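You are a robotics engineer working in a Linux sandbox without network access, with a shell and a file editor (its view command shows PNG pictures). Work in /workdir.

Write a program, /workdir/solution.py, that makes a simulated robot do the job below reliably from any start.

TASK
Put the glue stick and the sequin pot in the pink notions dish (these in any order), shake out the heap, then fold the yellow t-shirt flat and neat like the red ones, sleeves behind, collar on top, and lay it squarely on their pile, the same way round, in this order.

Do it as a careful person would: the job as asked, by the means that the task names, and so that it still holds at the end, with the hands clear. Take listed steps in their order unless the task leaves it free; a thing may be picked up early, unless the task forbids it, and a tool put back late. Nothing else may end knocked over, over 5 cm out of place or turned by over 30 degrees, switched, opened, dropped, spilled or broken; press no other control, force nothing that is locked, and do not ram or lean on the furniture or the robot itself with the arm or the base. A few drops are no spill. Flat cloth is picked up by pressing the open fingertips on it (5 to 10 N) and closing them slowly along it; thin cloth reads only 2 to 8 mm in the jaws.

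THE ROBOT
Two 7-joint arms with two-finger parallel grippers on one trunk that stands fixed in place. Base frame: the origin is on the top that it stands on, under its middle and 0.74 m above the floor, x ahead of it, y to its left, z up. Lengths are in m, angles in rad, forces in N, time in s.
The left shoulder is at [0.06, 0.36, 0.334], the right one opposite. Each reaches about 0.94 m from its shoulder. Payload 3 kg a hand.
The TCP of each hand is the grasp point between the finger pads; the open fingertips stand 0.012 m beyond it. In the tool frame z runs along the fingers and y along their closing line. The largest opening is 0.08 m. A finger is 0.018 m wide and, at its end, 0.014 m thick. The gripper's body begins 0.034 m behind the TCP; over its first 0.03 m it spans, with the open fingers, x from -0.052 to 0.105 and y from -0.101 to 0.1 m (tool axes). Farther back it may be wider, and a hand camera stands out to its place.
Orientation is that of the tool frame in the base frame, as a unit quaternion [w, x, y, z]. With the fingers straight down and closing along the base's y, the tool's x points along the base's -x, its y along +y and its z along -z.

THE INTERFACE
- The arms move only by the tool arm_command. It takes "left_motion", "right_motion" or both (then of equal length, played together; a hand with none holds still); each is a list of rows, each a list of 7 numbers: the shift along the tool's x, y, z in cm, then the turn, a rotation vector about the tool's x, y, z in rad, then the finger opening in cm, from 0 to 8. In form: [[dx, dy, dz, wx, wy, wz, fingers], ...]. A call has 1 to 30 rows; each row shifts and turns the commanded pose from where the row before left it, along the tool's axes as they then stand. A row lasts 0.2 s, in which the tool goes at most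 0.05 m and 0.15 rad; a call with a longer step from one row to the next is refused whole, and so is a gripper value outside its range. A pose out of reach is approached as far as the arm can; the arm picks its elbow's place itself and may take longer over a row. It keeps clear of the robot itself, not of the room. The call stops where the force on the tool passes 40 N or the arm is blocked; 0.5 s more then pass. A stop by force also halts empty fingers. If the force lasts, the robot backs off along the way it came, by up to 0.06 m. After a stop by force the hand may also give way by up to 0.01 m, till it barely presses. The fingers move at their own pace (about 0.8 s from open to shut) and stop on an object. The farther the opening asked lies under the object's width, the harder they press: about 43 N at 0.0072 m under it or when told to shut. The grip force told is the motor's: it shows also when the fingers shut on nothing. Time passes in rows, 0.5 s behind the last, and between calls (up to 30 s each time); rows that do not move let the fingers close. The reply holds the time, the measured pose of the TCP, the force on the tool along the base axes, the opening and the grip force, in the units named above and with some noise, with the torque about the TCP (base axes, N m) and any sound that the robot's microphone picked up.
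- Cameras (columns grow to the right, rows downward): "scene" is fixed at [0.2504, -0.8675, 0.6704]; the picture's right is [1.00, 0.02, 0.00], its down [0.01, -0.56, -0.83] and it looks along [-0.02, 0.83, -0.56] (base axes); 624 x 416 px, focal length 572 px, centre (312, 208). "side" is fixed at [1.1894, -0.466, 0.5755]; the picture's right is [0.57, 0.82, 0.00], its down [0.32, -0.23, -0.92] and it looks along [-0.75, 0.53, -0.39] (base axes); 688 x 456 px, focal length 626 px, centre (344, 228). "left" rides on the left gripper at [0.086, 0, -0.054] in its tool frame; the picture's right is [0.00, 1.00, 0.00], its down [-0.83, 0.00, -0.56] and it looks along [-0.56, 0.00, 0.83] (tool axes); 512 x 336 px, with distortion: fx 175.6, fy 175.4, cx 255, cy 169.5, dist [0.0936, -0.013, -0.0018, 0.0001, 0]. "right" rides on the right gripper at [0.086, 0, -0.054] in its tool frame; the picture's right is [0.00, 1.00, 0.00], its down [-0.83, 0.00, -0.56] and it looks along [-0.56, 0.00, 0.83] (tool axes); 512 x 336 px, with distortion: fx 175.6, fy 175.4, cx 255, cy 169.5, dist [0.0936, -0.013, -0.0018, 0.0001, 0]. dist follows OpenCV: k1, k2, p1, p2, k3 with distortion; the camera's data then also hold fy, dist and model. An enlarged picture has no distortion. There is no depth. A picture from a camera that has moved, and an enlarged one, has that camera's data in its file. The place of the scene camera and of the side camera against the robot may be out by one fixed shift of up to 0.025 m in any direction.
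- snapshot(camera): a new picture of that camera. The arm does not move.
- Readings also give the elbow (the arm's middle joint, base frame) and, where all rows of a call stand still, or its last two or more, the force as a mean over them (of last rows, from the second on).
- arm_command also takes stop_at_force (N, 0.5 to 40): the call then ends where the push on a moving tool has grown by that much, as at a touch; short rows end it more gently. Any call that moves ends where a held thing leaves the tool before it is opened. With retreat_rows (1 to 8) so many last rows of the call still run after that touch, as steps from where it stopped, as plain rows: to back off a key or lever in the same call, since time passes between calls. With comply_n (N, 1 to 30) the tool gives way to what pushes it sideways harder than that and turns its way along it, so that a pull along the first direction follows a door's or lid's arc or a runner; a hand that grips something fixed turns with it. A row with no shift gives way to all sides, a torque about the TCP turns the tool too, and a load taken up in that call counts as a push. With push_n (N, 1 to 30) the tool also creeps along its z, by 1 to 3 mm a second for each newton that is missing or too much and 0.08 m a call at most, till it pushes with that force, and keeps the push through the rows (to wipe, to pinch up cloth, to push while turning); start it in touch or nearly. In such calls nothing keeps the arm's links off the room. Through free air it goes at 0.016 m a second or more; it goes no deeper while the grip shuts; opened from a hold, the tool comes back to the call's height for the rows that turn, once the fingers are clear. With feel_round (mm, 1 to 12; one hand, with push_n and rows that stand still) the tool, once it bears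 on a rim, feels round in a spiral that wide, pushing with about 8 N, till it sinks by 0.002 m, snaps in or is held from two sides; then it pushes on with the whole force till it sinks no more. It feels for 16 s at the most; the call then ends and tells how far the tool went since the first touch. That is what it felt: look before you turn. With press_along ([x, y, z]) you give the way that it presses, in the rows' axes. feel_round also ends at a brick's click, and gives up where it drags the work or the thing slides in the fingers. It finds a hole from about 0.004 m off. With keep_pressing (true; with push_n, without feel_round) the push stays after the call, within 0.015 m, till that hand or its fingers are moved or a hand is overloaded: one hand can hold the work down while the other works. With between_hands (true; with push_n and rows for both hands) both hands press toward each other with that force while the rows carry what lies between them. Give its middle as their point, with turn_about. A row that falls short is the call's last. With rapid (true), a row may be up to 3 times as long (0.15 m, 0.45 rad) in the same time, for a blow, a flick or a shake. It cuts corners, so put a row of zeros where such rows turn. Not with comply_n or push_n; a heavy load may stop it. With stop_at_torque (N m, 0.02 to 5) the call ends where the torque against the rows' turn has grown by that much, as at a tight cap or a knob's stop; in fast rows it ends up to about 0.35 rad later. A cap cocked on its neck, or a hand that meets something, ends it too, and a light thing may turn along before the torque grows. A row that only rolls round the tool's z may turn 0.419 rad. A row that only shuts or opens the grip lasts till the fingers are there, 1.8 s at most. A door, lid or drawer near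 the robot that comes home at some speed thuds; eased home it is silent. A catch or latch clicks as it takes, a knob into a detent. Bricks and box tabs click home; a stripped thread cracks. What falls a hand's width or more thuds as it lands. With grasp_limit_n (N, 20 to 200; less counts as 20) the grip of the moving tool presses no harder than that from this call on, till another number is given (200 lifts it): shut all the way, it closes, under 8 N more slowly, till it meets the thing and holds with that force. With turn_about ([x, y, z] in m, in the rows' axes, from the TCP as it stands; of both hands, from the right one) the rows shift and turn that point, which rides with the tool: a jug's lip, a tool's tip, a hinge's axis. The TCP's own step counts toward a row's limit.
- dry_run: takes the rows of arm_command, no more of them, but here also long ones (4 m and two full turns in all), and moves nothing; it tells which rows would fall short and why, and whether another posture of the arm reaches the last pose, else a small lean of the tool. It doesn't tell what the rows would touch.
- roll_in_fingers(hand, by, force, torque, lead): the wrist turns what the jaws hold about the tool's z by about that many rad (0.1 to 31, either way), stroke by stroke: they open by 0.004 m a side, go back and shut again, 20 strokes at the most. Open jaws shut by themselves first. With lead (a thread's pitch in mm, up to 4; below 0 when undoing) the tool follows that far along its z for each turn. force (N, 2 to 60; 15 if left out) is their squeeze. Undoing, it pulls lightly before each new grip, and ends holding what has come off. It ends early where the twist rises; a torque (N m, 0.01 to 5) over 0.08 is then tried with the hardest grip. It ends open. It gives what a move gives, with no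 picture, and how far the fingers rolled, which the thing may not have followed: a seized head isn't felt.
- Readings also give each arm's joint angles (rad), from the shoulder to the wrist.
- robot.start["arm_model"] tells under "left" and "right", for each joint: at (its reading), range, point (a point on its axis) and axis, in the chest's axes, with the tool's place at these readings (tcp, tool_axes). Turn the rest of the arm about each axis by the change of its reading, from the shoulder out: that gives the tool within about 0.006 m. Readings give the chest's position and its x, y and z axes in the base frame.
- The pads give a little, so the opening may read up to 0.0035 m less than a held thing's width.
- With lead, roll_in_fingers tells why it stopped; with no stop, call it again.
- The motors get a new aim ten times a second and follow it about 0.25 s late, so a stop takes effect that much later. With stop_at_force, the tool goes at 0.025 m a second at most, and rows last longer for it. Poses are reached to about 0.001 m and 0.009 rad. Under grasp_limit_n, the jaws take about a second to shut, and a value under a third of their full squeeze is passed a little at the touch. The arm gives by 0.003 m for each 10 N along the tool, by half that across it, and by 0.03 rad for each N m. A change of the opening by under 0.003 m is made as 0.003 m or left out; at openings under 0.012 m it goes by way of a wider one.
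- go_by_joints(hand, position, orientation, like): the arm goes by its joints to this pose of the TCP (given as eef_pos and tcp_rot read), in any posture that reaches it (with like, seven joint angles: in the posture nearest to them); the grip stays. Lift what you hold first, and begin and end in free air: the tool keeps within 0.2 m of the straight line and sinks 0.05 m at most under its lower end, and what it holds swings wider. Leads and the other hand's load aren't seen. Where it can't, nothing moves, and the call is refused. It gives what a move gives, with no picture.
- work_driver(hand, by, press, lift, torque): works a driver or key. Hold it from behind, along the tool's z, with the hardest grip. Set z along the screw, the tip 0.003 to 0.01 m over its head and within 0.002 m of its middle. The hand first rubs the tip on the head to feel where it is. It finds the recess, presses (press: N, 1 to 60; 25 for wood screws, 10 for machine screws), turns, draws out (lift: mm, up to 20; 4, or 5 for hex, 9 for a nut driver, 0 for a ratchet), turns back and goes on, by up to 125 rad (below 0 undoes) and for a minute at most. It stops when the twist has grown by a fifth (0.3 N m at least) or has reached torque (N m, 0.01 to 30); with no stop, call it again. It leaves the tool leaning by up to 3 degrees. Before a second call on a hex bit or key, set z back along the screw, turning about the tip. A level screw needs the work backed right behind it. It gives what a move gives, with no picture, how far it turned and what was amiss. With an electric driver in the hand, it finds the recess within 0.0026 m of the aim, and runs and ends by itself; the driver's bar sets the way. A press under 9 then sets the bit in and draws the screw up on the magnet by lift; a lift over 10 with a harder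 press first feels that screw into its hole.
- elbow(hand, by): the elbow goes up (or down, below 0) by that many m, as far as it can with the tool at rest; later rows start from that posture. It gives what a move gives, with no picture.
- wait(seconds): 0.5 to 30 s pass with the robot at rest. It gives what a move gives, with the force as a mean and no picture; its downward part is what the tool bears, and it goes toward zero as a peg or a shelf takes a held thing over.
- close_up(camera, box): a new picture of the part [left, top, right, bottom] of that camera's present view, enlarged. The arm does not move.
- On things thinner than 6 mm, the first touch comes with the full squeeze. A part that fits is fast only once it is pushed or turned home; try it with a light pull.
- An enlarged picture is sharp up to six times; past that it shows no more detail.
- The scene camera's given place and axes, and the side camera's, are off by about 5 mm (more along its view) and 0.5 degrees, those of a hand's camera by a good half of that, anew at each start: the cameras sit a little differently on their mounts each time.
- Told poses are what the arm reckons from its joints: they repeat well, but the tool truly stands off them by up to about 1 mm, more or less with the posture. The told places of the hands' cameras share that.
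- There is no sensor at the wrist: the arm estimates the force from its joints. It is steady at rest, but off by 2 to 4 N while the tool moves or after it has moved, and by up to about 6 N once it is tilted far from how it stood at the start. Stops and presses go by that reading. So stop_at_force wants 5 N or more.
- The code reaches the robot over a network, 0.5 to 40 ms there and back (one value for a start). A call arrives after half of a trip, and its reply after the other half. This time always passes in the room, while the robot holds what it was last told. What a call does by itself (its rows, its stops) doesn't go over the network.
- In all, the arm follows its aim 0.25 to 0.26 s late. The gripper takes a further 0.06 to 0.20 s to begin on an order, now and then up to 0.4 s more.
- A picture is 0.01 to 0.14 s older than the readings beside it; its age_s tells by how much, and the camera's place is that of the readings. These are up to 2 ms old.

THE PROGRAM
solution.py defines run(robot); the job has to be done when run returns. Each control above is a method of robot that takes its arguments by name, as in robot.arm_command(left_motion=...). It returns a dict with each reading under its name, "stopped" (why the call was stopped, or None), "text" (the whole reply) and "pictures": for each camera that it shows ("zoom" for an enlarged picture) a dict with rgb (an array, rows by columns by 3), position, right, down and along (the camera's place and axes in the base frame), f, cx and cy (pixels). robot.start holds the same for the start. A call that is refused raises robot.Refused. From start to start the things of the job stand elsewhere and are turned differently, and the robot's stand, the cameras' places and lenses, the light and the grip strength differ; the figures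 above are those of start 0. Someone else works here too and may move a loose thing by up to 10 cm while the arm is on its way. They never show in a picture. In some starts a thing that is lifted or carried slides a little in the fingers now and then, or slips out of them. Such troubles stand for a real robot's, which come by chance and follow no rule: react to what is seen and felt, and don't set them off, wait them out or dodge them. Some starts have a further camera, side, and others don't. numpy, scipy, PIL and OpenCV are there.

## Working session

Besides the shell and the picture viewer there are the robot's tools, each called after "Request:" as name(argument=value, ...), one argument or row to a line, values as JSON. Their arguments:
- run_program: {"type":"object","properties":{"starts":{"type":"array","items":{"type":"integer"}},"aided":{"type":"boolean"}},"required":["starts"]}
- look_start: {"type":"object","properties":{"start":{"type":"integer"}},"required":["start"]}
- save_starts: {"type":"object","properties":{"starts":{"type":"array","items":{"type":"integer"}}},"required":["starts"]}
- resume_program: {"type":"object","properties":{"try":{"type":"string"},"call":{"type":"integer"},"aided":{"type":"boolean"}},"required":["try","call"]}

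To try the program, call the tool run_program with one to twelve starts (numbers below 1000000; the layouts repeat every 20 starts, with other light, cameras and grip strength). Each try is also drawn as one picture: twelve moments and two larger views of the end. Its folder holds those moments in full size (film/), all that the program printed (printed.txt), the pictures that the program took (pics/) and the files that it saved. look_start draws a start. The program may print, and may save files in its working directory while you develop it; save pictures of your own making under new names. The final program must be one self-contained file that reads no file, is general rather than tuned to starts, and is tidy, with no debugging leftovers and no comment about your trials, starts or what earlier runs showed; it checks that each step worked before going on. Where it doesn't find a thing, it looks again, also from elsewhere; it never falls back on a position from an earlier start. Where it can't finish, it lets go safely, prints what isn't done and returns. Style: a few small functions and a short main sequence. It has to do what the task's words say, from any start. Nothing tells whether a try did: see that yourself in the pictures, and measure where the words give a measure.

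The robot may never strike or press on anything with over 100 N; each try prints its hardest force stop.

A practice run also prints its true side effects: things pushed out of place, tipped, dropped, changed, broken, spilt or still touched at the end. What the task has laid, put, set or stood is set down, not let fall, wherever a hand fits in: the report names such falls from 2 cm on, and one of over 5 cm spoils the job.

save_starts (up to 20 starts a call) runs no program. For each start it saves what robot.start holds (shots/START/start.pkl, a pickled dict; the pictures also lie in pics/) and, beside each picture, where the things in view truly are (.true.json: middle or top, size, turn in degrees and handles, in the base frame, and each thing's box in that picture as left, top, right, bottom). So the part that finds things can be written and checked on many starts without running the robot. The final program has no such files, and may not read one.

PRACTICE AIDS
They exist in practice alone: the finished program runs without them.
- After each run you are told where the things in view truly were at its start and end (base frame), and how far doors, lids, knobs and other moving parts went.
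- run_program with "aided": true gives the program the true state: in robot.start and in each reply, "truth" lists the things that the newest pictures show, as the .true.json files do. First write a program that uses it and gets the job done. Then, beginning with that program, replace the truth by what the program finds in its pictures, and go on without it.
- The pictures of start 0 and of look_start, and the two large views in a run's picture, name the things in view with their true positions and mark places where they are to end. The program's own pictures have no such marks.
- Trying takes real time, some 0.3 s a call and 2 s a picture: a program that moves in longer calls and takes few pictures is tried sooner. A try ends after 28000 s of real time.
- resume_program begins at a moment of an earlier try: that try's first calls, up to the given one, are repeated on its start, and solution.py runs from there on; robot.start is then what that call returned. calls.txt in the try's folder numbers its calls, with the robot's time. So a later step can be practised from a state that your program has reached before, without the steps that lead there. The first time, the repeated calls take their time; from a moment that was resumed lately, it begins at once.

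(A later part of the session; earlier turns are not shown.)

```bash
        state, rows = {}, {hand: [] for hand in ways}
        for hand in ways:
            yaw, tilt = self.yaw_and_tilt(hand)
            state[hand] = vec(self.place(hand), yaw, tilt - tilt_at(hand, self.place(hand)))
            self.opening[hand] = self.opening[hand] if opening is None else float(opening)
        for k in range(max(map(len, ways.values()))):
            goal = dict(state)
            for hand in (hand for hand in ways if k < len(ways[hand])):
                p, yaw, tilt = (*ways[hand][k], None, None)[:3]
                goal[hand] = vec(p, state[hand][3] if yaw is None else yaw, (0, 0) if tilt is None else tilt - tilt_at(hand, p))
            for hand, shifts in leg_rows(state, goal, step, 0.43 if options.get("rapid") else 0.145).items():
                rows[hand] += shifts
            state = goal
        return self.send({hand: [row + [self.opening[hand]] for row in rows[hand] + [[0] * 6] * rest] for hand in ways}, **options)

    def shift(self, hands, *offsets, **options):
        """Moves hands by offsets from where they are, turned as they are."""
        return self.move({h: [(self.place(h) + o, *self.yaw_and_tilt(h)) for o in offsets] for h in hands}, **options)

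    def grip(self, hands, opening, **options):
        self.opening.update({hand: float(opening) for hand in hands})
        self.send({hand: [[0] * 6 + [float(opening)]] for hand in hands}, **options)

    def let_go(self, hands, opening=2.5):
        self.grip(hands, opening)
        self.move({hand: [(self.place(hand) + vec(0, 0, 0.09), None, self.yaw_and_tilt(hand)[1])] for hand in hands})

    def raised(self, hand, z):
        p = self.place(hand)
        return (vec(p[:2], max(p[2], z)),)

    def park_right(self):
        park = vec(0.36, -0.5, 0.42)
        if dist(self.place(RIGHT), park) > 0.05:
            self.move({RIGHT: [self.raised(RIGHT, 0.2), (park, 0.3)]}, opening=8)

    def snap(self):
        picture = self.robot.snapshot(camera=LEFT)["pictures"][LEFT]
        if self.gains is None:
            self.gains = white_balance(picture["rgb"])
        return View(picture, self.gains)

    def look(self, centre, z=0.47, lead=-0.035, opening=8):
        """A view from above the centre, or from as near to it as the left arm gets."""
        self.park_right()
        outward = heading(azimuth(LEFT, centre))
        radius, tilt = max(dist(centre, SHOULDER[LEFT]) + lead, 0.3), -0.3 * outward
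        while not in_reach(LEFT, vec(SHOULDER[LEFT] + outward * radius, z), tilt[None])[0]:
            radius -= 0.01
        above = (vec(SHOULDER[LEFT] + outward * radius, z), angle(outward), tilt)
        self.move({LEFT: [self.raised(LEFT, 0.16), above]}, opening=opening)
        return self.snap()

    def search(self, find, what, near=None, **options):
        """Looks near a place and then over the whole table till `find` makes something of a view."""
        stands = ([] if near is None else [(near, options)]) + [(centre, {"z": 0.5}) for centre in SURVEY]
        for centre, how in stands:
            found = find(self.look(centre, **how))
            if found is not None:
                return found
        raise Unfinished("the %s is not to be seen" % what)


# ---------------------------------------------------------------- the table and what stands on it

def find_mat(bot):
    """The corners of the cutting mat, as far as the hand sees it."""
    patches = [view.blobs("green", 0, 0.1, thin=0.012)[:1] for view in (bot.look(centre, z=0.5) for centre in SURVEY)]
    if not any(patches):
        raise Unfinished("the table is not to be seen")
    corners = hull(np.vstack(sum(patches, [])))
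    return cv2.approxPolyDP(corners.astype(np.float32), 0.008, True)[:, 0].astype(float)


def see_dish(view):
    """The dish's frame, with `left` pointing away from the right arm's foot."""
    for points in view.blobs("pink", DISH_RIM, 0.004, join=0.01):
        dish, width, length = box_around(points)
        if 0.105 < width < 0.14 and 0.135 < length < 0.17:
            return Frame(dish.origin, dish.up * np.sign(dish.left @ (dish.origin - SHOULDER[RIGHT])))
    return None


def see_pile(view):
    """The pile's frame, with `up` toward the collars: away from the print."""
    for points in view.blobs("red", PILE_TOP - 0.006, 0.012, join=0.01):
        pile, width, length = box_around(points)
        stars = [star.mean(0) for star in view.blobs("yellow", PILE_TOP, 0.0004)]
        stars = [star for star in stars if dist(star, pile.origin) < 0.09]
        if 0.17 < width < 0.225 and 0.21 < length < 0.265 and stars:
            return Frame(pile.origin, pile.up * np.sign(pile.up @ (pile.origin - stars[0])))
    return None


def find_from_above(bot, see, what, near=None):
    """Finds a thing with a frame and measures it again with the camera right above it."""
    frame = bot.search(see, what, near, z=0.36, lead=0.066)
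    if near is None or dist(frame.origin, near) > 0.03:
        frame = see(bot.look(frame.origin, z=0.36, lead=0.066)) or frame
    return frame


# ---------------------------------------------------------------- the notions

def see_notion(view, notion, mat):
    """The points that the thing covers at half its height."""
    for points in view.blobs(notion.colour, notion.height / 2, 0.00018, join=0.04 if notion is GLUE else 0.015, thin=0.005):
        _, width, length = box_around(points)
        if 0.6 * notion.width < width < 2 * notion.width and length < 0.14 and depth_inside(mat, points.mean(0)) > 0:
            return points
    return None


def locate(bot, notion, mat, near):
    """Where the thing is, seen from right above, and the way that it lies if it is not standing."""
    for _ in range(4):
        points = bot.search(lambda view: see_notion(view, notion, mat), notion.name, near, z=0.24, lead=0.066)
        box, width, length = box_around(points)
        settled, near = near is not None and dist(box.origin, near) < 0.015, box.origin
        if settled:
            break
    return box.origin, box.up if notion is GLUE and length > 0.058 and length > 2 * width else None


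def take(bot, notion, mat, spot, lying):
    """Grips and lifts the thing; gives the height of the grip, or None if it was not there to be had."""
    z = 0.016 if lying is not None else notion.grip_z
    pose = grasp_pose(LEFT, vec(spot, z), azimuth(LEFT, spot) if lying is None else angle(lying))
    if pose is None:
        pose = azimuth(LEFT, spot) - np.pi, tilt_at(LEFT, vec(spot, z))
    yaw, tilt = pose
    above = vec(spot, z) - 0.075 * tool_rotation(yaw, tilt).apply([0, 0, 1])
    bot.move({LEFT: [(above + vec(0, 0, 0.05), yaw, tilt), (above, yaw, tilt)]}, opening=7.5)
    points = see_notion(bot.snap(), notion, mat)
    if points is None or dist(box_around(points)[0].origin, spot) > 0.025:
        return None
    if bot.move({LEFT: [(vec(spot, z), yaw, tilt)]}, stop_at_force=12):
        bot.grip([LEFT], 0, grasp_limit_n=25)
    if not 0.6 * notion.width < bot.gap(LEFT) < notion.width + 0.008:
        bot.let_go([LEFT], 7.5)
        return None
    bot.move({LEFT: [(above, yaw, tilt)]})
    return z


def set_in_dish(bot, notion, dish, grip_z):
    """Carries the thing over the table to its seat in the dish and sets it down."""
    seat, yaw, z = dish.at(0.008, notion.seat), usable_yaw(LEFT, dish.origin, angle(-dish.left)), 0.135 + grip_z
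    inward = vec(SHOULDER[LEFT] + 0.5 * heading(azimuth(LEFT, bot.place(LEFT))), z)
    bot.move({LEFT: [bot.raised(LEFT, z), (inward,), (vec(seat, z), yaw)]})
    if bot.gap(LEFT) < 0.01:
        return
    now = see_dish(bot.snap())
    if now and dist(now.origin, dish.origin) > 0.015:
        seat, yaw = now.at(0.008, notion.seat), usable_yaw(LEFT, now.origin, angle(-now.left))
    bot.move({LEFT: [(vec(seat, z), yaw), (vec(seat, grip_z + 0.045),)]})
    bot.move({LEFT: [(vec(seat, grip_z + DISH_FLOOR + 0.001),)]}, stop_at_force=7)
    bot.let_go([LEFT], 100 * bot.gap(LEFT) + 1.0)


def put_in_dish(bot, notion, mat):
    dish, spot = find_from_above(bot, see_dish, "dish"), None
    for _ in range(7):
        spot, lying = locate(bot, notion, mat, spot)
        if dist(spot, dish.origin) < 0.2:
            dish = find_from_above(bot, see_dish, "dish", dish.origin)
            if np.all(np.abs(dish.local(spot)) < (0.048, 0.063)):
                return
        grip_z = take(bot, notion, mat, spot, lying)
        if grip_z is not None:
            set_in_dish(bot, notion, dish, grip_z)
            spot = dish.at(0.008, notion.seat)
    raise Unfinished("the %s could not be put in the dish" % notion.name)


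# ---------------------------------------------------------------- seeing the shirt

Cloth = namedtuple("Cloth", "points face_up")


def see_shirt(view, pile):
    parts = view.blobs("yellow", 0.005, 0.0012, thin=0.007)
    parts = [p for p in parts if len(p) * view.cell(0) ** 2 > 0.006 or dist(p.mean(0), pile.origin) > 0.13]
    if not parts or len(parts[0]) * view.cell(0) ** 2 < 0.008:
        return None
    points = np.vstack([p for p in parts if dist(p.mean(0), parts[0].mean(0)) < 0.3])
    rays = [p for p in view.blobs("blue", 0.005, 0.00004) if depth_inside(hull(points), p.mean(0)) > 0]
    return Cloth(points, len(rays) > 1)


def find_shirt(bot, pile, near):
    """The shirt's points, from a view that shows all of it."""
    for _ in range(3):
        cloth = bot.search(lambda view: see_shirt(view, pile), "t-shirt", near)
        if dist(cloth.points, near).max() < 0.35:
            break
        near = box_around(cloth.points)[0].origin
    return cloth


def edges(frame, points, heights):
    """The right and left edge of the cloth at each height along the frame; nan where there is none."""
    left, up = frame.local(points)
    rows = [left[np.abs(up - h) < 0.004] for h in heights]
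    return np.array([(row.min(), row.max()) if len(row) else (np.nan, np.nan) for row in rows]).T


def find_hem(points):
    """The shirt's frame, from the middle of its hem toward the collar, if the lower body lies open; else None."""
    cell, size = 0.005, 170
    shape = np.full((50, 77), -1.0, np.float32)
    shape[:9, :], shape[:, :9], shape[:, -9:] = 0, 0, 0
    shape[9:, 9:-9] = 1 / (41 * 59)
    rim = np.ones(shape.shape, bool)
    rim[5:, 5:-5] = False
    shape[rim] = -1 / rim.sum()
    best = (0, None)
    for turn in np.radians(np.arange(0, 360, 3)):
        frame = Frame(points.mean(0), heading(turn))
        left, up = np.clip(np.array(frame.local(points)) / cell + size / 2, 0, size - 1).astype(int)
        mask = np.zeros((size, size), np.float32)
        mask[up, left] = 1
        _, score, _, (col, row) = cv2.minMaxLoc(cv2.matchTemplate(mask, shape, cv2.TM_CCORR))
        if score > best[0]:
            best = score, Frame(frame.at((col + 38.5 - size / 2) * cell, (row + 8 - size / 2) * cell), frame.up)
    if best[0] < 0.88:
        return None
    frame, heights = best[1], np.arange(0.05, 0.21, 0.02)
    slope, offset = np.polyfit(heights, edges(frame, points, heights).mean(0), 1)
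    frame = Frame(frame.at(offset, 0), frame.up + slope * frame.left)
    hem = edges(Frame(frame.origin, -frame.left), points, np.arange(-0.1, 0.11, 0.02))[0]
    return Frame(frame.at(0, np.median(hem)), frame.up)


def sleeve_tip(shirt, points, side):
    return farthest(points[shirt.local(points)[1] > 0.2], side * shirt.left + 0.3 * shirt.up)


def lies_flat(shirt, points):
    """Whether the body is open to its full width and length and both sleeves show."""
    right, left = edges(shirt, points, np.arange(0.04, 0.22, 0.02))
    across, up = shirt.local(points)
    return bool(np.all(np.abs(left - right - 2 * HEM_HALF) < 0.022) and abs(up[np.abs(across) < 0.08].max() - 0.435) < 0.025
                and min(across.max(), -across.min()) > 0.172)


# ---------------------------------------------------------------- shaking out and spreading

def choose_site(mat, pile):
    """Where the shirt is best spread: on the mat, off the pile and within reach of both hands."""
    hems = np.mgrid[0.14:0.7:0.01, -0.2:0.7:0.01].reshape(2, -1).T
    best = (np.inf, None)
    for turn in np.radians(np.arange(-45, 16, 5)):
        axes = Frame((0, 0), heading(turn))
        outline = [hems + axes.at(s * l, h) for l, h in ((0.16, 0), (0.21, 0.25), (0.245, 0.32), (0.06, 0.43)) for s in (1, -1)]
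        on_mat = np.min([depth_inside(mat, p) for p in outline], axis=0)
        off_pile = np.min([(np.abs(pile.local(p)).T - PILE_HALF).max(1) for p in outline + [hems + axes.at(-0.2, 0.1)]], axis=0)
        wants = [(30, 0.0 - on_mat), (1, 0.04 - on_mat), (30, 0.015 - off_pile), (1, 0.08 - off_pile),
                 (2, dist(hems + axes.at(-HOLD_HALF, 0.4), SHOULDER[RIGHT]) - 0.77),
                 (1, dist(hems + axes.at(0.24, 0.42), SHOULDER[LEFT]) - 0.76),
                 (1, 0.34 - dist(hems + axes.at(0.03, 0.03), SHOULDER[LEFT]))]
        cost = sum(weight * np.maximum(lack, 0) ** 2 for weight, lack in wants) + 0.002 * (turn + 0.25) ** 2
        if cost.min() < best[0]:
            best = cost.min(), Frame(hems[np.argmin(cost)], axes.up)
    return best[1]


def pinch(bot, poses, opening, z=TOUCH_Z):
    """Presses the open fingertips on the cloth and shuts them. poses: for each hand (spot, yaw, tilt)."""
    ways = {}
    for hand, (spot, yaw, tilt) in poses.items():
        lean = np.linalg.norm(tilt)
        touch = z + 0.008 * np.sin(lean) - 0.012 * (1 - np.cos(lean))
        apart = heading(yaw) * -0.04 * (len(poses) > 1)
        ways[hand] = [(vec(spot + apart, 0.14), yaw, tilt), (vec(spot, 0.045), yaw, tilt), (vec(spot, touch), yaw, tilt)]
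    if bot.move(ways, opening=opening):
        press = {hand: float(np.clip((7 - bot.now[hand + "_wrist_force"][2]) * 0.03, -0.4, 0.2)) for hand in poses}
        bot.opening.update({hand: 0.0 for hand in poses})
        bot.send({hand: [[0, 0, press[hand], 0, 0, 0, opening], [0] * 7] for hand in poses}, grasp_limit_n=200)
        if bot.holds_cloth(poses):
            return True
    bot.let_go(list(poses), opening)
    return False


def pinch_left(bot, spot, closing, opening, z=TOUCH_Z):
    pose = grasp_pose(LEFT, vec(spot, z), angle(normal(closing)))
    return pose is not None and pinch(bot, {LEFT: (spot, *pose)}, opening, z)


def two_hand_poses(spots, splay=0.0):
    """Pinch poses for both hands, closing across the line between them; None if one is out of reach."""
    across, poses = unit(spots[LEFT] - spots[RIGHT]), {}
    for hand, spot in spots.items():
        pose = grasp_pose(hand, vec(spot, TOUCH_Z), angle(-across * SIDE[hand]), either_way=False)
        if pose is None:
            return None
        yaw, tilt = pose
        if splay and np.linalg.norm(tilt) < splay:
            tilt = heading(yaw) * splay
        poses[hand] = (spot, yaw, tilt)
    return poses


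def shake(bot, hands):
    up, down = vec(0, 0, 0.02), vec(0, 0, -0.1)
    ways = {hand: [(bot.place(hand) + offset,) for offset in (down, down, up, up) * 2] for hand in hands}
    bot.move(ways, step=0.14, rest=2, rapid=True)


def inside_tip(points, tip):
    """A spot to pinch just inside a tip of the cloth, and the way from the tip into the cloth."""
    inward = unit(points[dist(points, tip) < 0.04].mean(0) - tip)
    return tip + 0.018 * inward, inward


def hang_by_one(bot, site, points, tip):
    """Lifts the shirt by one tip, shakes it and trails it out across the site."""
    spot, inward = inside_tip(points, tip)
    if not pinch_left(bot, spot, normal(inward), 4):
        return False
    middle = site.at(0, 0.22)
    bot.move({LEFT: [(vec(spot, 0.1), None, bot.yaw_and_tilt(LEFT)[1]), (vec(middle, 0.58), azimuth(LEFT, middle) - 0.6)]})
    shake(bot, [LEFT])
    bot.move({LEFT: [(vec(site.at(-0.22, 0.22), 0.54),), (vec(site.at(0.28, 0.22), 0.04),)]}, step=0.045)
    bot.let_go([LEFT], 5)
    return True


def hang_by_two(bot, site, spots, drop, opening):
    """Lifts the shirt by two spots, draws it taut, shakes it and trails it toward the robot; it hangs `drop` deep."""
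    poses = two_hand_poses(spots)
    if poses is None or not pinch(bot, poses, opening):
        return False
    half, middle = dist(*spots.values()) / 2, site.at(0, 0.24)
    lift = {hand: (vec(spot, 0.1), yaw, tilt) for hand, (spot, yaw, tilt) in poses.items()}
    bot.move(together(lift, pair(middle, site.left, max(half - 0.01, 0.14), drop + 0.1)))
    if drop < SHIRT_LENGTH:
        bot.move(together(pair(middle, site.left, max(half - 0.01, 0.2), drop + 0.1)), stop_at_force=7)
        taut = not bot.move(together(pair(middle, site.left, 0.27, drop + 0.1)), stop_at_force=6)
        half = dist(bot.place(LEFT), bot.place(RIGHT)) / 2 - 0.012 * taut
        bot.move(together(pair(middle, site.left, half, drop + 0.1)))
        shake(bot, HANDS)
    path = [(0.43, drop + 0.04), (0.43, drop), (0.49 - drop, 0.05), (0.44 - drop, 0.02)]
    bot.move(together(*[pair(site.at(0, up), site.left, half + 0.002, z) for up, z in path]), step=0.035)
    held = bot.holds_cloth(HANDS)
    bot.let_go(HANDS)
    return held


def hem_spots(shirt, points, wearers_left):
    """Pinch spots in the hem's corners, for each hand the one on that side of the wearer."""
    spots = {}
    for hand in HANDS:
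        outward = wearers_left * SIDE[hand]
        corner = farthest(points[shirt.local(points)[1] < 0.15], outward - shirt.up)
        spots[hand] = corner + 0.006 * shirt.up - 0.013 * outward
    return spots


def widest_spots(site, points, after_pair):
    """The next two tips to hang it by: its two ends, or what trails farthest and the held end farther from that."""
    ends = [farthest(points, site.left), farthest(points, -site.left)]
    if after_pair:
        near = points[site.local(points)[1] < 0.17]
        if len(near):
            ends = [farthest(near, site.left), farthest(near, -site.left)]
        trailing = farthest(points, site.up)
        ends[int(dist(ends[0], trailing) > dist(ends[1], trailing))] = trailing
    return {hand: inside_tip(points, tip)[0] for hand, tip in zip(HANDS, ends)}


def spread(bot, site, pile):
    """Shakes the shirt out till it lies flat and face down on the site; gives its frame and its points."""
    last, pairs = None, 0
    for _ in range(20):
        points, face_up = find_shirt(bot, pile, site.at(0, 0.22))
        shirt, done = find_hem(points), None
        if shirt:
            wearers_left = shirt.left * (-1 if face_up else 1)
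            if wearers_left @ site.left < 0.3:
                done = hang_by_one(bot, site, points, sleeve_tip(shirt, points, -1 if face_up else 1)) and "one"
            elif not face_up and last == "hem" and lies_flat(shirt, points):
                return shirt, points
            else:
                done = hang_by_two(bot, site, hem_spots(shirt, points, wearers_left), SHIRT_LENGTH, 3) and "hem"
        elif last in ("one", "two") and pairs < 3:
            spots = widest_spots(site, points, last == "two")
            if dist(*spots.values()) > (0.38 if last == "one" else 0.3):
                done = hang_by_two(bot, site, spots, 0.33, 4) and "two"
        if done is None or (not done and last is None):
            middle = points.mean(0)
            usable = points[np.abs(dist(points, SHOULDER[LEFT]) - 0.53) < 0.3]
            tip = farthest(usable, -site.left) if last == "one" else usable[np.argmax(dist(usable, middle))]
            done = hang_by_one(bot, site, points, tip) and "one"
        last, pairs = done or None, pairs + 1 if done == "two" else 0
    raise Unfinished("the t-shirt could not be spread flat")


# ---------------------------------------------------------------- folding

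def fold_over(bot, spot, goal, inward, height):
    """Pinches an edge, turns it over in a low arc and lays it at the goal."""
    if not pinch_left(bot, spot, inward, 3):
        return False
    way = []
    for share in np.linspace(0, 1, 7)[1:]:
        p = vec(spot + (goal - spot) * (1 - np.cos(np.pi * share)) / 2, 0.014 * (1 + share) + height * np.sin(np.pi * share))
        way.append((p, None, tilt_at(LEFT, p) - 0.3 * share * inward))
    bot.move({LEFT: way}, step=0.035)
    bot.grip([LEFT], 2)
    bot.shift([LEFT], vec(0.015 * inward, 0.025), vec(0.015 * inward, 0.1))
    return True


def fold_side(bot, pile, shirt, points, side):
    """Folds one side of the shirt on its back, first at the hem and then at the sleeve; gives the shirt's points."""
    inward, middle = -side * shirt.left, shirt.at(0, 0.22)
    tip_left, tip_up = shirt.local(sleeve_tip(shirt, points, side))
    for _ in range(3):
        left, up = shirt.local(points)
        k = np.argmax(np.where(up < 0.12, side * left - 0.6 * np.abs(up - 0.025), -1))
        goal = shirt.at(side * (2 * FOLD_HALF + 0.003) - left[k], up[k] + 0.005)
        folded = fold_over(bot, points[k] + 0.008 * inward, goal, inward, 0.045)
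        points = find_shirt(bot, pile, middle).points
        if folded:
            break
    for _ in range(3):
        spot = sleeve_tip(shirt, points, side) + 0.01 * inward - 0.012 * shirt.up
        goal = shirt.at(side * (2 * FOLD_HALF + 0.02) - tip_left, np.clip(tip_up, 0.31, 0.35))
        folded = fold_over(bot, spot, goal, inward, 0.07)
        points = find_shirt(bot, pile, middle).points
        if folded:
            break
    return points


def is_strip(shirt, points):
    """Whether both sides are folded in along straight lines, as wide apart as the pile is wide."""
    right, left = edges(shirt, points, np.arange(0.03, 0.38, 0.02))
    width = left - right
    return bool(np.all(np.abs(width - 2 * FOLD_HALF) < 0.035) and abs(width[-8:].max() - 2 * FOLD_HALF) < 0.022)


def shoulder_spots(shirt, points):
    middle = np.nanmean(edges(shirt, points, [0.33, 0.35, 0.37]))
    left, up = shirt.local(points)
    spots = {}
    for hand in HANDS:
        across = middle + SIDE[hand] * HOLD_HALF
        spots[hand] = shirt.at(across, up[np.abs(left - across) < 0.006].max() - 0.014)
    return spots


def take_by_shoulders(bot, pile, shirt, points):
    """Pinches both shoulders; a strip beyond the right hand's reach is first drawn toward it."""
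    for _ in range(5):
        spots = shoulder_spots(shirt, points)
        poses = two_hand_poses(spots, splay=0.2)
        if poses and pinch(bot, poses, 4, z=0.016):
            return True
        if poses is None:
            edge = shirt.at(edges(shirt, points, [0.35])[0, 0] + 0.01, 0.35)
            pull = dist(spots[RIGHT], SHOULDER[RIGHT]) - 0.79
            if pinch_left(bot, edge, shirt.left, 4, z=0.016):
                bot.shift([LEFT], vec(0, 0, 0.012), vec(-shirt.left * np.clip(1.2 * pull, 0.03, 0.1), 0.012), step=0.02)
                bot.let_go([LEFT])
        points = find_shirt(bot, pile, shirt.at(0, 0.22)).points
        box = box_around(points)[0]
        up = box.up * np.sign(box.up @ shirt.up)
        shirt = Frame(box.origin + up * ((points - box.origin) @ up).min(), up)
    return False


def lay_on_pile(bot, shirt, pile):
    """Lifts the strip, lays its hem half on the pile and turns the chest half over on it."""
    half = dist(bot.place(LEFT), bot.place(RIGHT)) / 2 + 0.002
    start = (bot.place(LEFT) + bot.place(RIGHT))[:2] / 2
    lift = [pair(start - back * shirt.up, shirt.left, half, z, 0.2) for back, z in ((0.03, 0.12), (0.14, 0.3), (0.2, 0.51))]
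    bot.move(together(*lift, pair(pile.at(0, 0.092), -pile.left, half, PILE_TOP + 0.47, 0.2)), step=0.035, rest=5)
    if not bot.holds_cloth(HANDS):
        return False
    path = [(0.092, 0.44), (0.012, 0.39), (-0.148, 0.22), (-0.058, 0.18), (0.022, 0.11), (0.067, 0.045)]
    bot.move(together(*[pair(pile.at(0, up), -pile.left, half, PILE_TOP + z, 0.2) for up, z in path]), step=0.03)
    bot.let_go(HANDS)
    bot.move(together(pair(pile.at(0, -0.03), -pile.left, half + 0.06, 0.3, 0.1)))
    return True


def fold_onto_pile(bot, mat):
    pile = find_from_above(bot, see_pile, "pile of red t-shirts")
    site = choose_site(mat, pile)
    for _ in range(3):
        shirt, points = spread(bot, site, pile)
        for side in (-1, 1):
            points = fold_side(bot, pile, shirt, points, side)
        if not is_strip(shirt, points):
            continue
        pile = find_from_above(bot, see_pile, "pile of red t-shirts", pile.origin)
        if take_by_shoulders(bot, pile, shirt, points) and lay_on_pile(bot, shirt, pile):
            bot.look(pile.origin, z=0.4, lead=0.066)
            return
    raise Unfinished("the t-shirt could not be folded neatly")


def run(robot):
    bot = Bot(robot)
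    try:
        mat = find_mat(bot)
        for notion in (POT, GLUE):
            put_in_dish(bot, notion, mat)
        fold_onto_pile(bot, mat)
    except Unfinished as trouble:
        print("Not done:", trouble)
E
cat > dev/hooks.py <<'E'


# ======== development hooks
import sys, time, pickle, os
_n = [0]
class _Spy:
    def __init__(s, r):
        s.r = r; s.start = r.start; s.Refused = r.Refused; s.truth = None; s.n = 0
        if 'time' not in s.start: s.start = dict(r.wait(seconds=0.5))
    def __getattr__(s, name):
        def f(**kw):
            r = getattr(s.r, name)(**kw); s.n += 1
            if r.get('pictures'): s.truth = r.get('truth'); s.pic = list(r['pictures'].values())[0]
            if name in ('arm_command', 'go_by_joints'):
                hs = [h for h in HANDS if h + '_motion' in kw or kw.get('hand') == h]
                print('   #%d n%d t%.0f' % (s.n, len(kw.get(hs[0] + '_motion', [])), r['time']), *['%s %s g%.1f F%s q%s' % (h[0], np.round(r[h + '_eef_pos'], 3).tolist(), r[h + '_finger_gap'] * 1000, np.round(r[h + '_wrist_force']).astype(int).tolist(), np.round(r[h + '_joint angles'], 1).tolist()) for h in hs])
                for l in r['text'].split('\n'):
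                    if not l.startswith(('time', 'left_', 'right_', 'chest', 'left joints', 'right joints', 'stops so')): print('  ! #%d' % s.n, l[:170])
            return r
        return f
def _fmt(x):
    if isinstance(x, Frame): return 'F(%.3f,%.3f,%.0f)' % (*x.origin, np.degrees(angle(x.up)))
    if isinstance(x, np.ndarray): return str(np.round(x, 3).tolist()) if x.size < 20 else 'pts'
    if isinstance(x, dict): return '{' + ' '.join(_fmt(v) for v in x.values()) + '}'
    if isinstance(x, Notion): return x.name
    if isinstance(x, (tuple, list)): return '(' + ' '.join(map(_fmt, x)) + ')'
    if isinstance(x, (Bot, View)) or callable(x): return ''
    if isinstance(x, float): return '%.3f' % x
    return str(x)
def _trace(name, pre=False):
    f = globals()[name]
    def g(*a, **k):
        if pre: print('>', name, 'at #%d' % _spy.n, _fmt([x for x in a if not isinstance(x, Frame)]))
        r = f(*a, **k); print('<', name, _fmt(r)); return r
    globals()[name] = g
def _top(view, c, half=0.36, res=0.002, z=0.005):
    n = int(2 * half / res); X, Y = np.meshgrid(c[0] + half - res * np.arange(n), c[1] + half - res * np.arange(n), indexing='ij')
    r = ((X - view.foot[0]) / view.cell(z) + view.SIZE / 2).astype(np.float32); cc = ((Y - view.foot[1]) / view.cell(z) + view.SIZE / 2).astype(np.float32)
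    im = np.ascontiguousarray(np.clip(cv2.remap(view.rgb, cc, r, cv2.INTER_LINEAR) * 255, 0, 255).astype(np.uint8)[:, :, ::-1])
    return im, lambda p: (int((c[1] + half - p[1]) / res), int((c[0] + half - p[0]) / res))
_last = {}
def _hook():
    for n in ('put_in_dish', 'hang_by_one', 'hang_by_two', 'fold_over', 'take_by_shoulders', 'lay_on_pile'): _trace(n, True)
    for n in ('find_mat', 'find_from_above', 'locate', 'take', 'choose_site', 'find_hem', 'lies_flat', 'is_strip') + tuple(globals().get('_MORE', ())): _trace(n)
    see = see_shirt
    def see2(view, *a):
        r = see(view, *a)
        if r is not None:
            _n[0] += 1; im, px = _top(view, box_around(r.points)[0].origin, 0.32)
            y = [t for t in (_spy.truth or []) if t['name'].startswith('yellow')]
            if y:
                for k, q in enumerate(y[0]['own_corners'] + [y[0]['neck']]): cv2.putText(im, 'ABCDN'[k], px(q), 0, 0.5, (255, 0, 255), 1)
                cv2.putText(im, '%s top %s' % (y[0]['lies_open'], y[0]['top_z']), (5, im.shape[0] - 8), 0, 0.6, (255, 255, 255), 1)
            _last.update(im=im, px=px, name='top_%02d.png' % _n[0]); cv2.imwrite(_last['name'], im)
            pickle.dump((r.points.astype(np.float32), r.face_up, y), open('pts_%02d.pkl' % _n[0], 'wb'))
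            print('look %d at #%d face_up %s' % (_n[0], _spy.n, r.face_up))
        return r
    globals()['see_shirt'] = see2
    pin = pinch
    def pin2(bot, poses, *a, **k):
        r = pin(bot, poses, *a, **k); print('  pinch', r, [round(bot.gap(h) * 1000, 1) for h in poses])
        if _last:
            for h, p in poses.items(): cv2.circle(_last['im'], _last['px'](p[0]), 5, ((255, 255, 0) if h == LEFT else (0, 0, 255)), 2 if r else 1)
            cv2.imwrite(_last['name'], _last['im'])
        return r
    globals()['pinch'] = pin2
def _final(robot):
    for cam in ('side', 'scene'):
        try:
            w = robot.snapshot(camera=cam)['pictures'][cam]; c = _last.get('pile')
            if c is None: return
            d = np.array([[*(c + heading(t) * 0.17), z] for t in np.arange(0, 6.3, 0.5) for z in (0, 0.1)]) - w['position']
            u = d @ w['right'] / (d @ w['along']) * w['f'] + w['cx']; v = d @ w['down'] / (d @ w['along']) * w['f'] + w['cy']; H, W = w['rgb'].shape[:2]
            p = robot.close_up(camera=cam, box=[int(max(0, u.min())), int(max(0, v.min())), int(min(W - 1, u.max())), int(min(H - 1, v.max()))])['pictures']['zoom']
            cv2.imwrite('end_%s.png' % cam, p['rgb'][:, :, ::-1])
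        except Exception as e: print('no final', cam, e)
_run = globals().get('_experiment', run)
def run(robot):
    global _spy
    sys.stdout = open('log.txt', 'w', buffering=1); _spy = _Spy(robot); _hook()
    sp = see_pile
    def sp2(view):
        r = sp(view)
        if r: _last['pile'] = r.origin
        return r
    globals()['see_pile'] = sp2
    sn = Bot.snap
    def sn2(s): _last['view'] = sn(s); return _last['view']
    Bot.snap = sn2
    _run(_spy)
    if 'pile' in _last:
        cv2.imwrite('end_a.png', _top(_last['view'], _last['pile'], 0.19, 0.0012, 0.06)[0]); _final(_spy)
    print('END', [t for t in (_spy.truth or []) if t['name'].startswith('yellow')])
E
cat > dev/build.sh <<'E'
#!/bin/sh
# build.sh [experiment file]
cd /workdir; cat dev/main.py $1 dev/hooks.py > solution.py; python3 -c "import ast;ast.parse(open('solution.py').read())"
E
chmod +x dev/build.sh; cat > dev/t1.py <<'E'
import sys; sys.path.insert(0,'/workdir/dev')
from main import *
import pickle,glob,time,json
for f in sorted(glob.glob('runs/019_*/survey.pkl')):
    out,T=pickle.load(open(f,'rb')); g=white_balance(out[0][2]['rgb']); t=time.time()
    V=[View(p,g) for c,z,p in out]
    mat=cv2.approxPolyDP(hull(np.vstack([v.blobs('green',0,0.1,thin=0.012)[0] for v in V])).astype(np.float32),0.008,True)[:,0].astype(float)
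    d=see_dish(V[0]); p=see_pile(V[0]); s=f[9:16]
    s+=' dish %s %.0f'%(np.round((d.origin-T['pink notions dish']['top'][:2])*1000),np.degrees(angle(d.left))-T['pink notions dish']['yaw']) if d else ' NO DISH'
    s+=' pile %s %.0f'%(np.round(p.origin,3),np.degrees(angle(p.up))-90) if p else ' NO PILE'
    for n in (POT,GLUE):
        for v in V:
            q=see_notion(v,n,mat); s+=' %s'%(None if q is None else np.round((box_around(q)[0].origin-T[n.name]['centre'][:2])*1000))
    site=choose_site(mat,p); s+=' site %s %.0f r%.2f'%(site.origin.round(2),np.degrees(angle(site.up)),dist(site.at(-.066,.4),SHOULDER[RIGHT]))
    print(s,len(mat),'%.1f'%(time.time()-t))
for f in ['runs/010_start2/pics/078_left','runs/006_start2/pics/060_left','runs/006_start2/pics/031_left']:
    p=json.load(open(f+'.json')); p['rgb']=cv2.imread(f+'.png')[:,:,::-1]; v=View(p,white_balance(p['rgb'])); c=see_shirt(v,Frame((0.34,-0.04),(-1,1)))
    t=time.time(); h=find_hem(c.points); print(c.face_up,h and (h.origin,np.degrees(angle(h.up)),lies_flat(h,c.points),edges(h,c.points,[0.05,0.2]),h.local(c.points)[1].max()),time.time()-t)
E
python3 dev/t1.py
```

```text
Traceback (most recent call last):
  File "/workdir/dev/t1.py", line 6, in <module>
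    V=[View(p,g) for c,z,p in out]
       ~~~~^^^^^
  File "/workdir/dev/main.py", line 211, in __init__
    k1, k2, p1, p2, k3 = picture.get("dist") or [0] * 5
                         ^^^^^^^^^^^^^^^^^^^^^^^^^^^^^^
ValueError: The truth value of an array with more than one element is ambiguous. Use a.any() or a.all()
```

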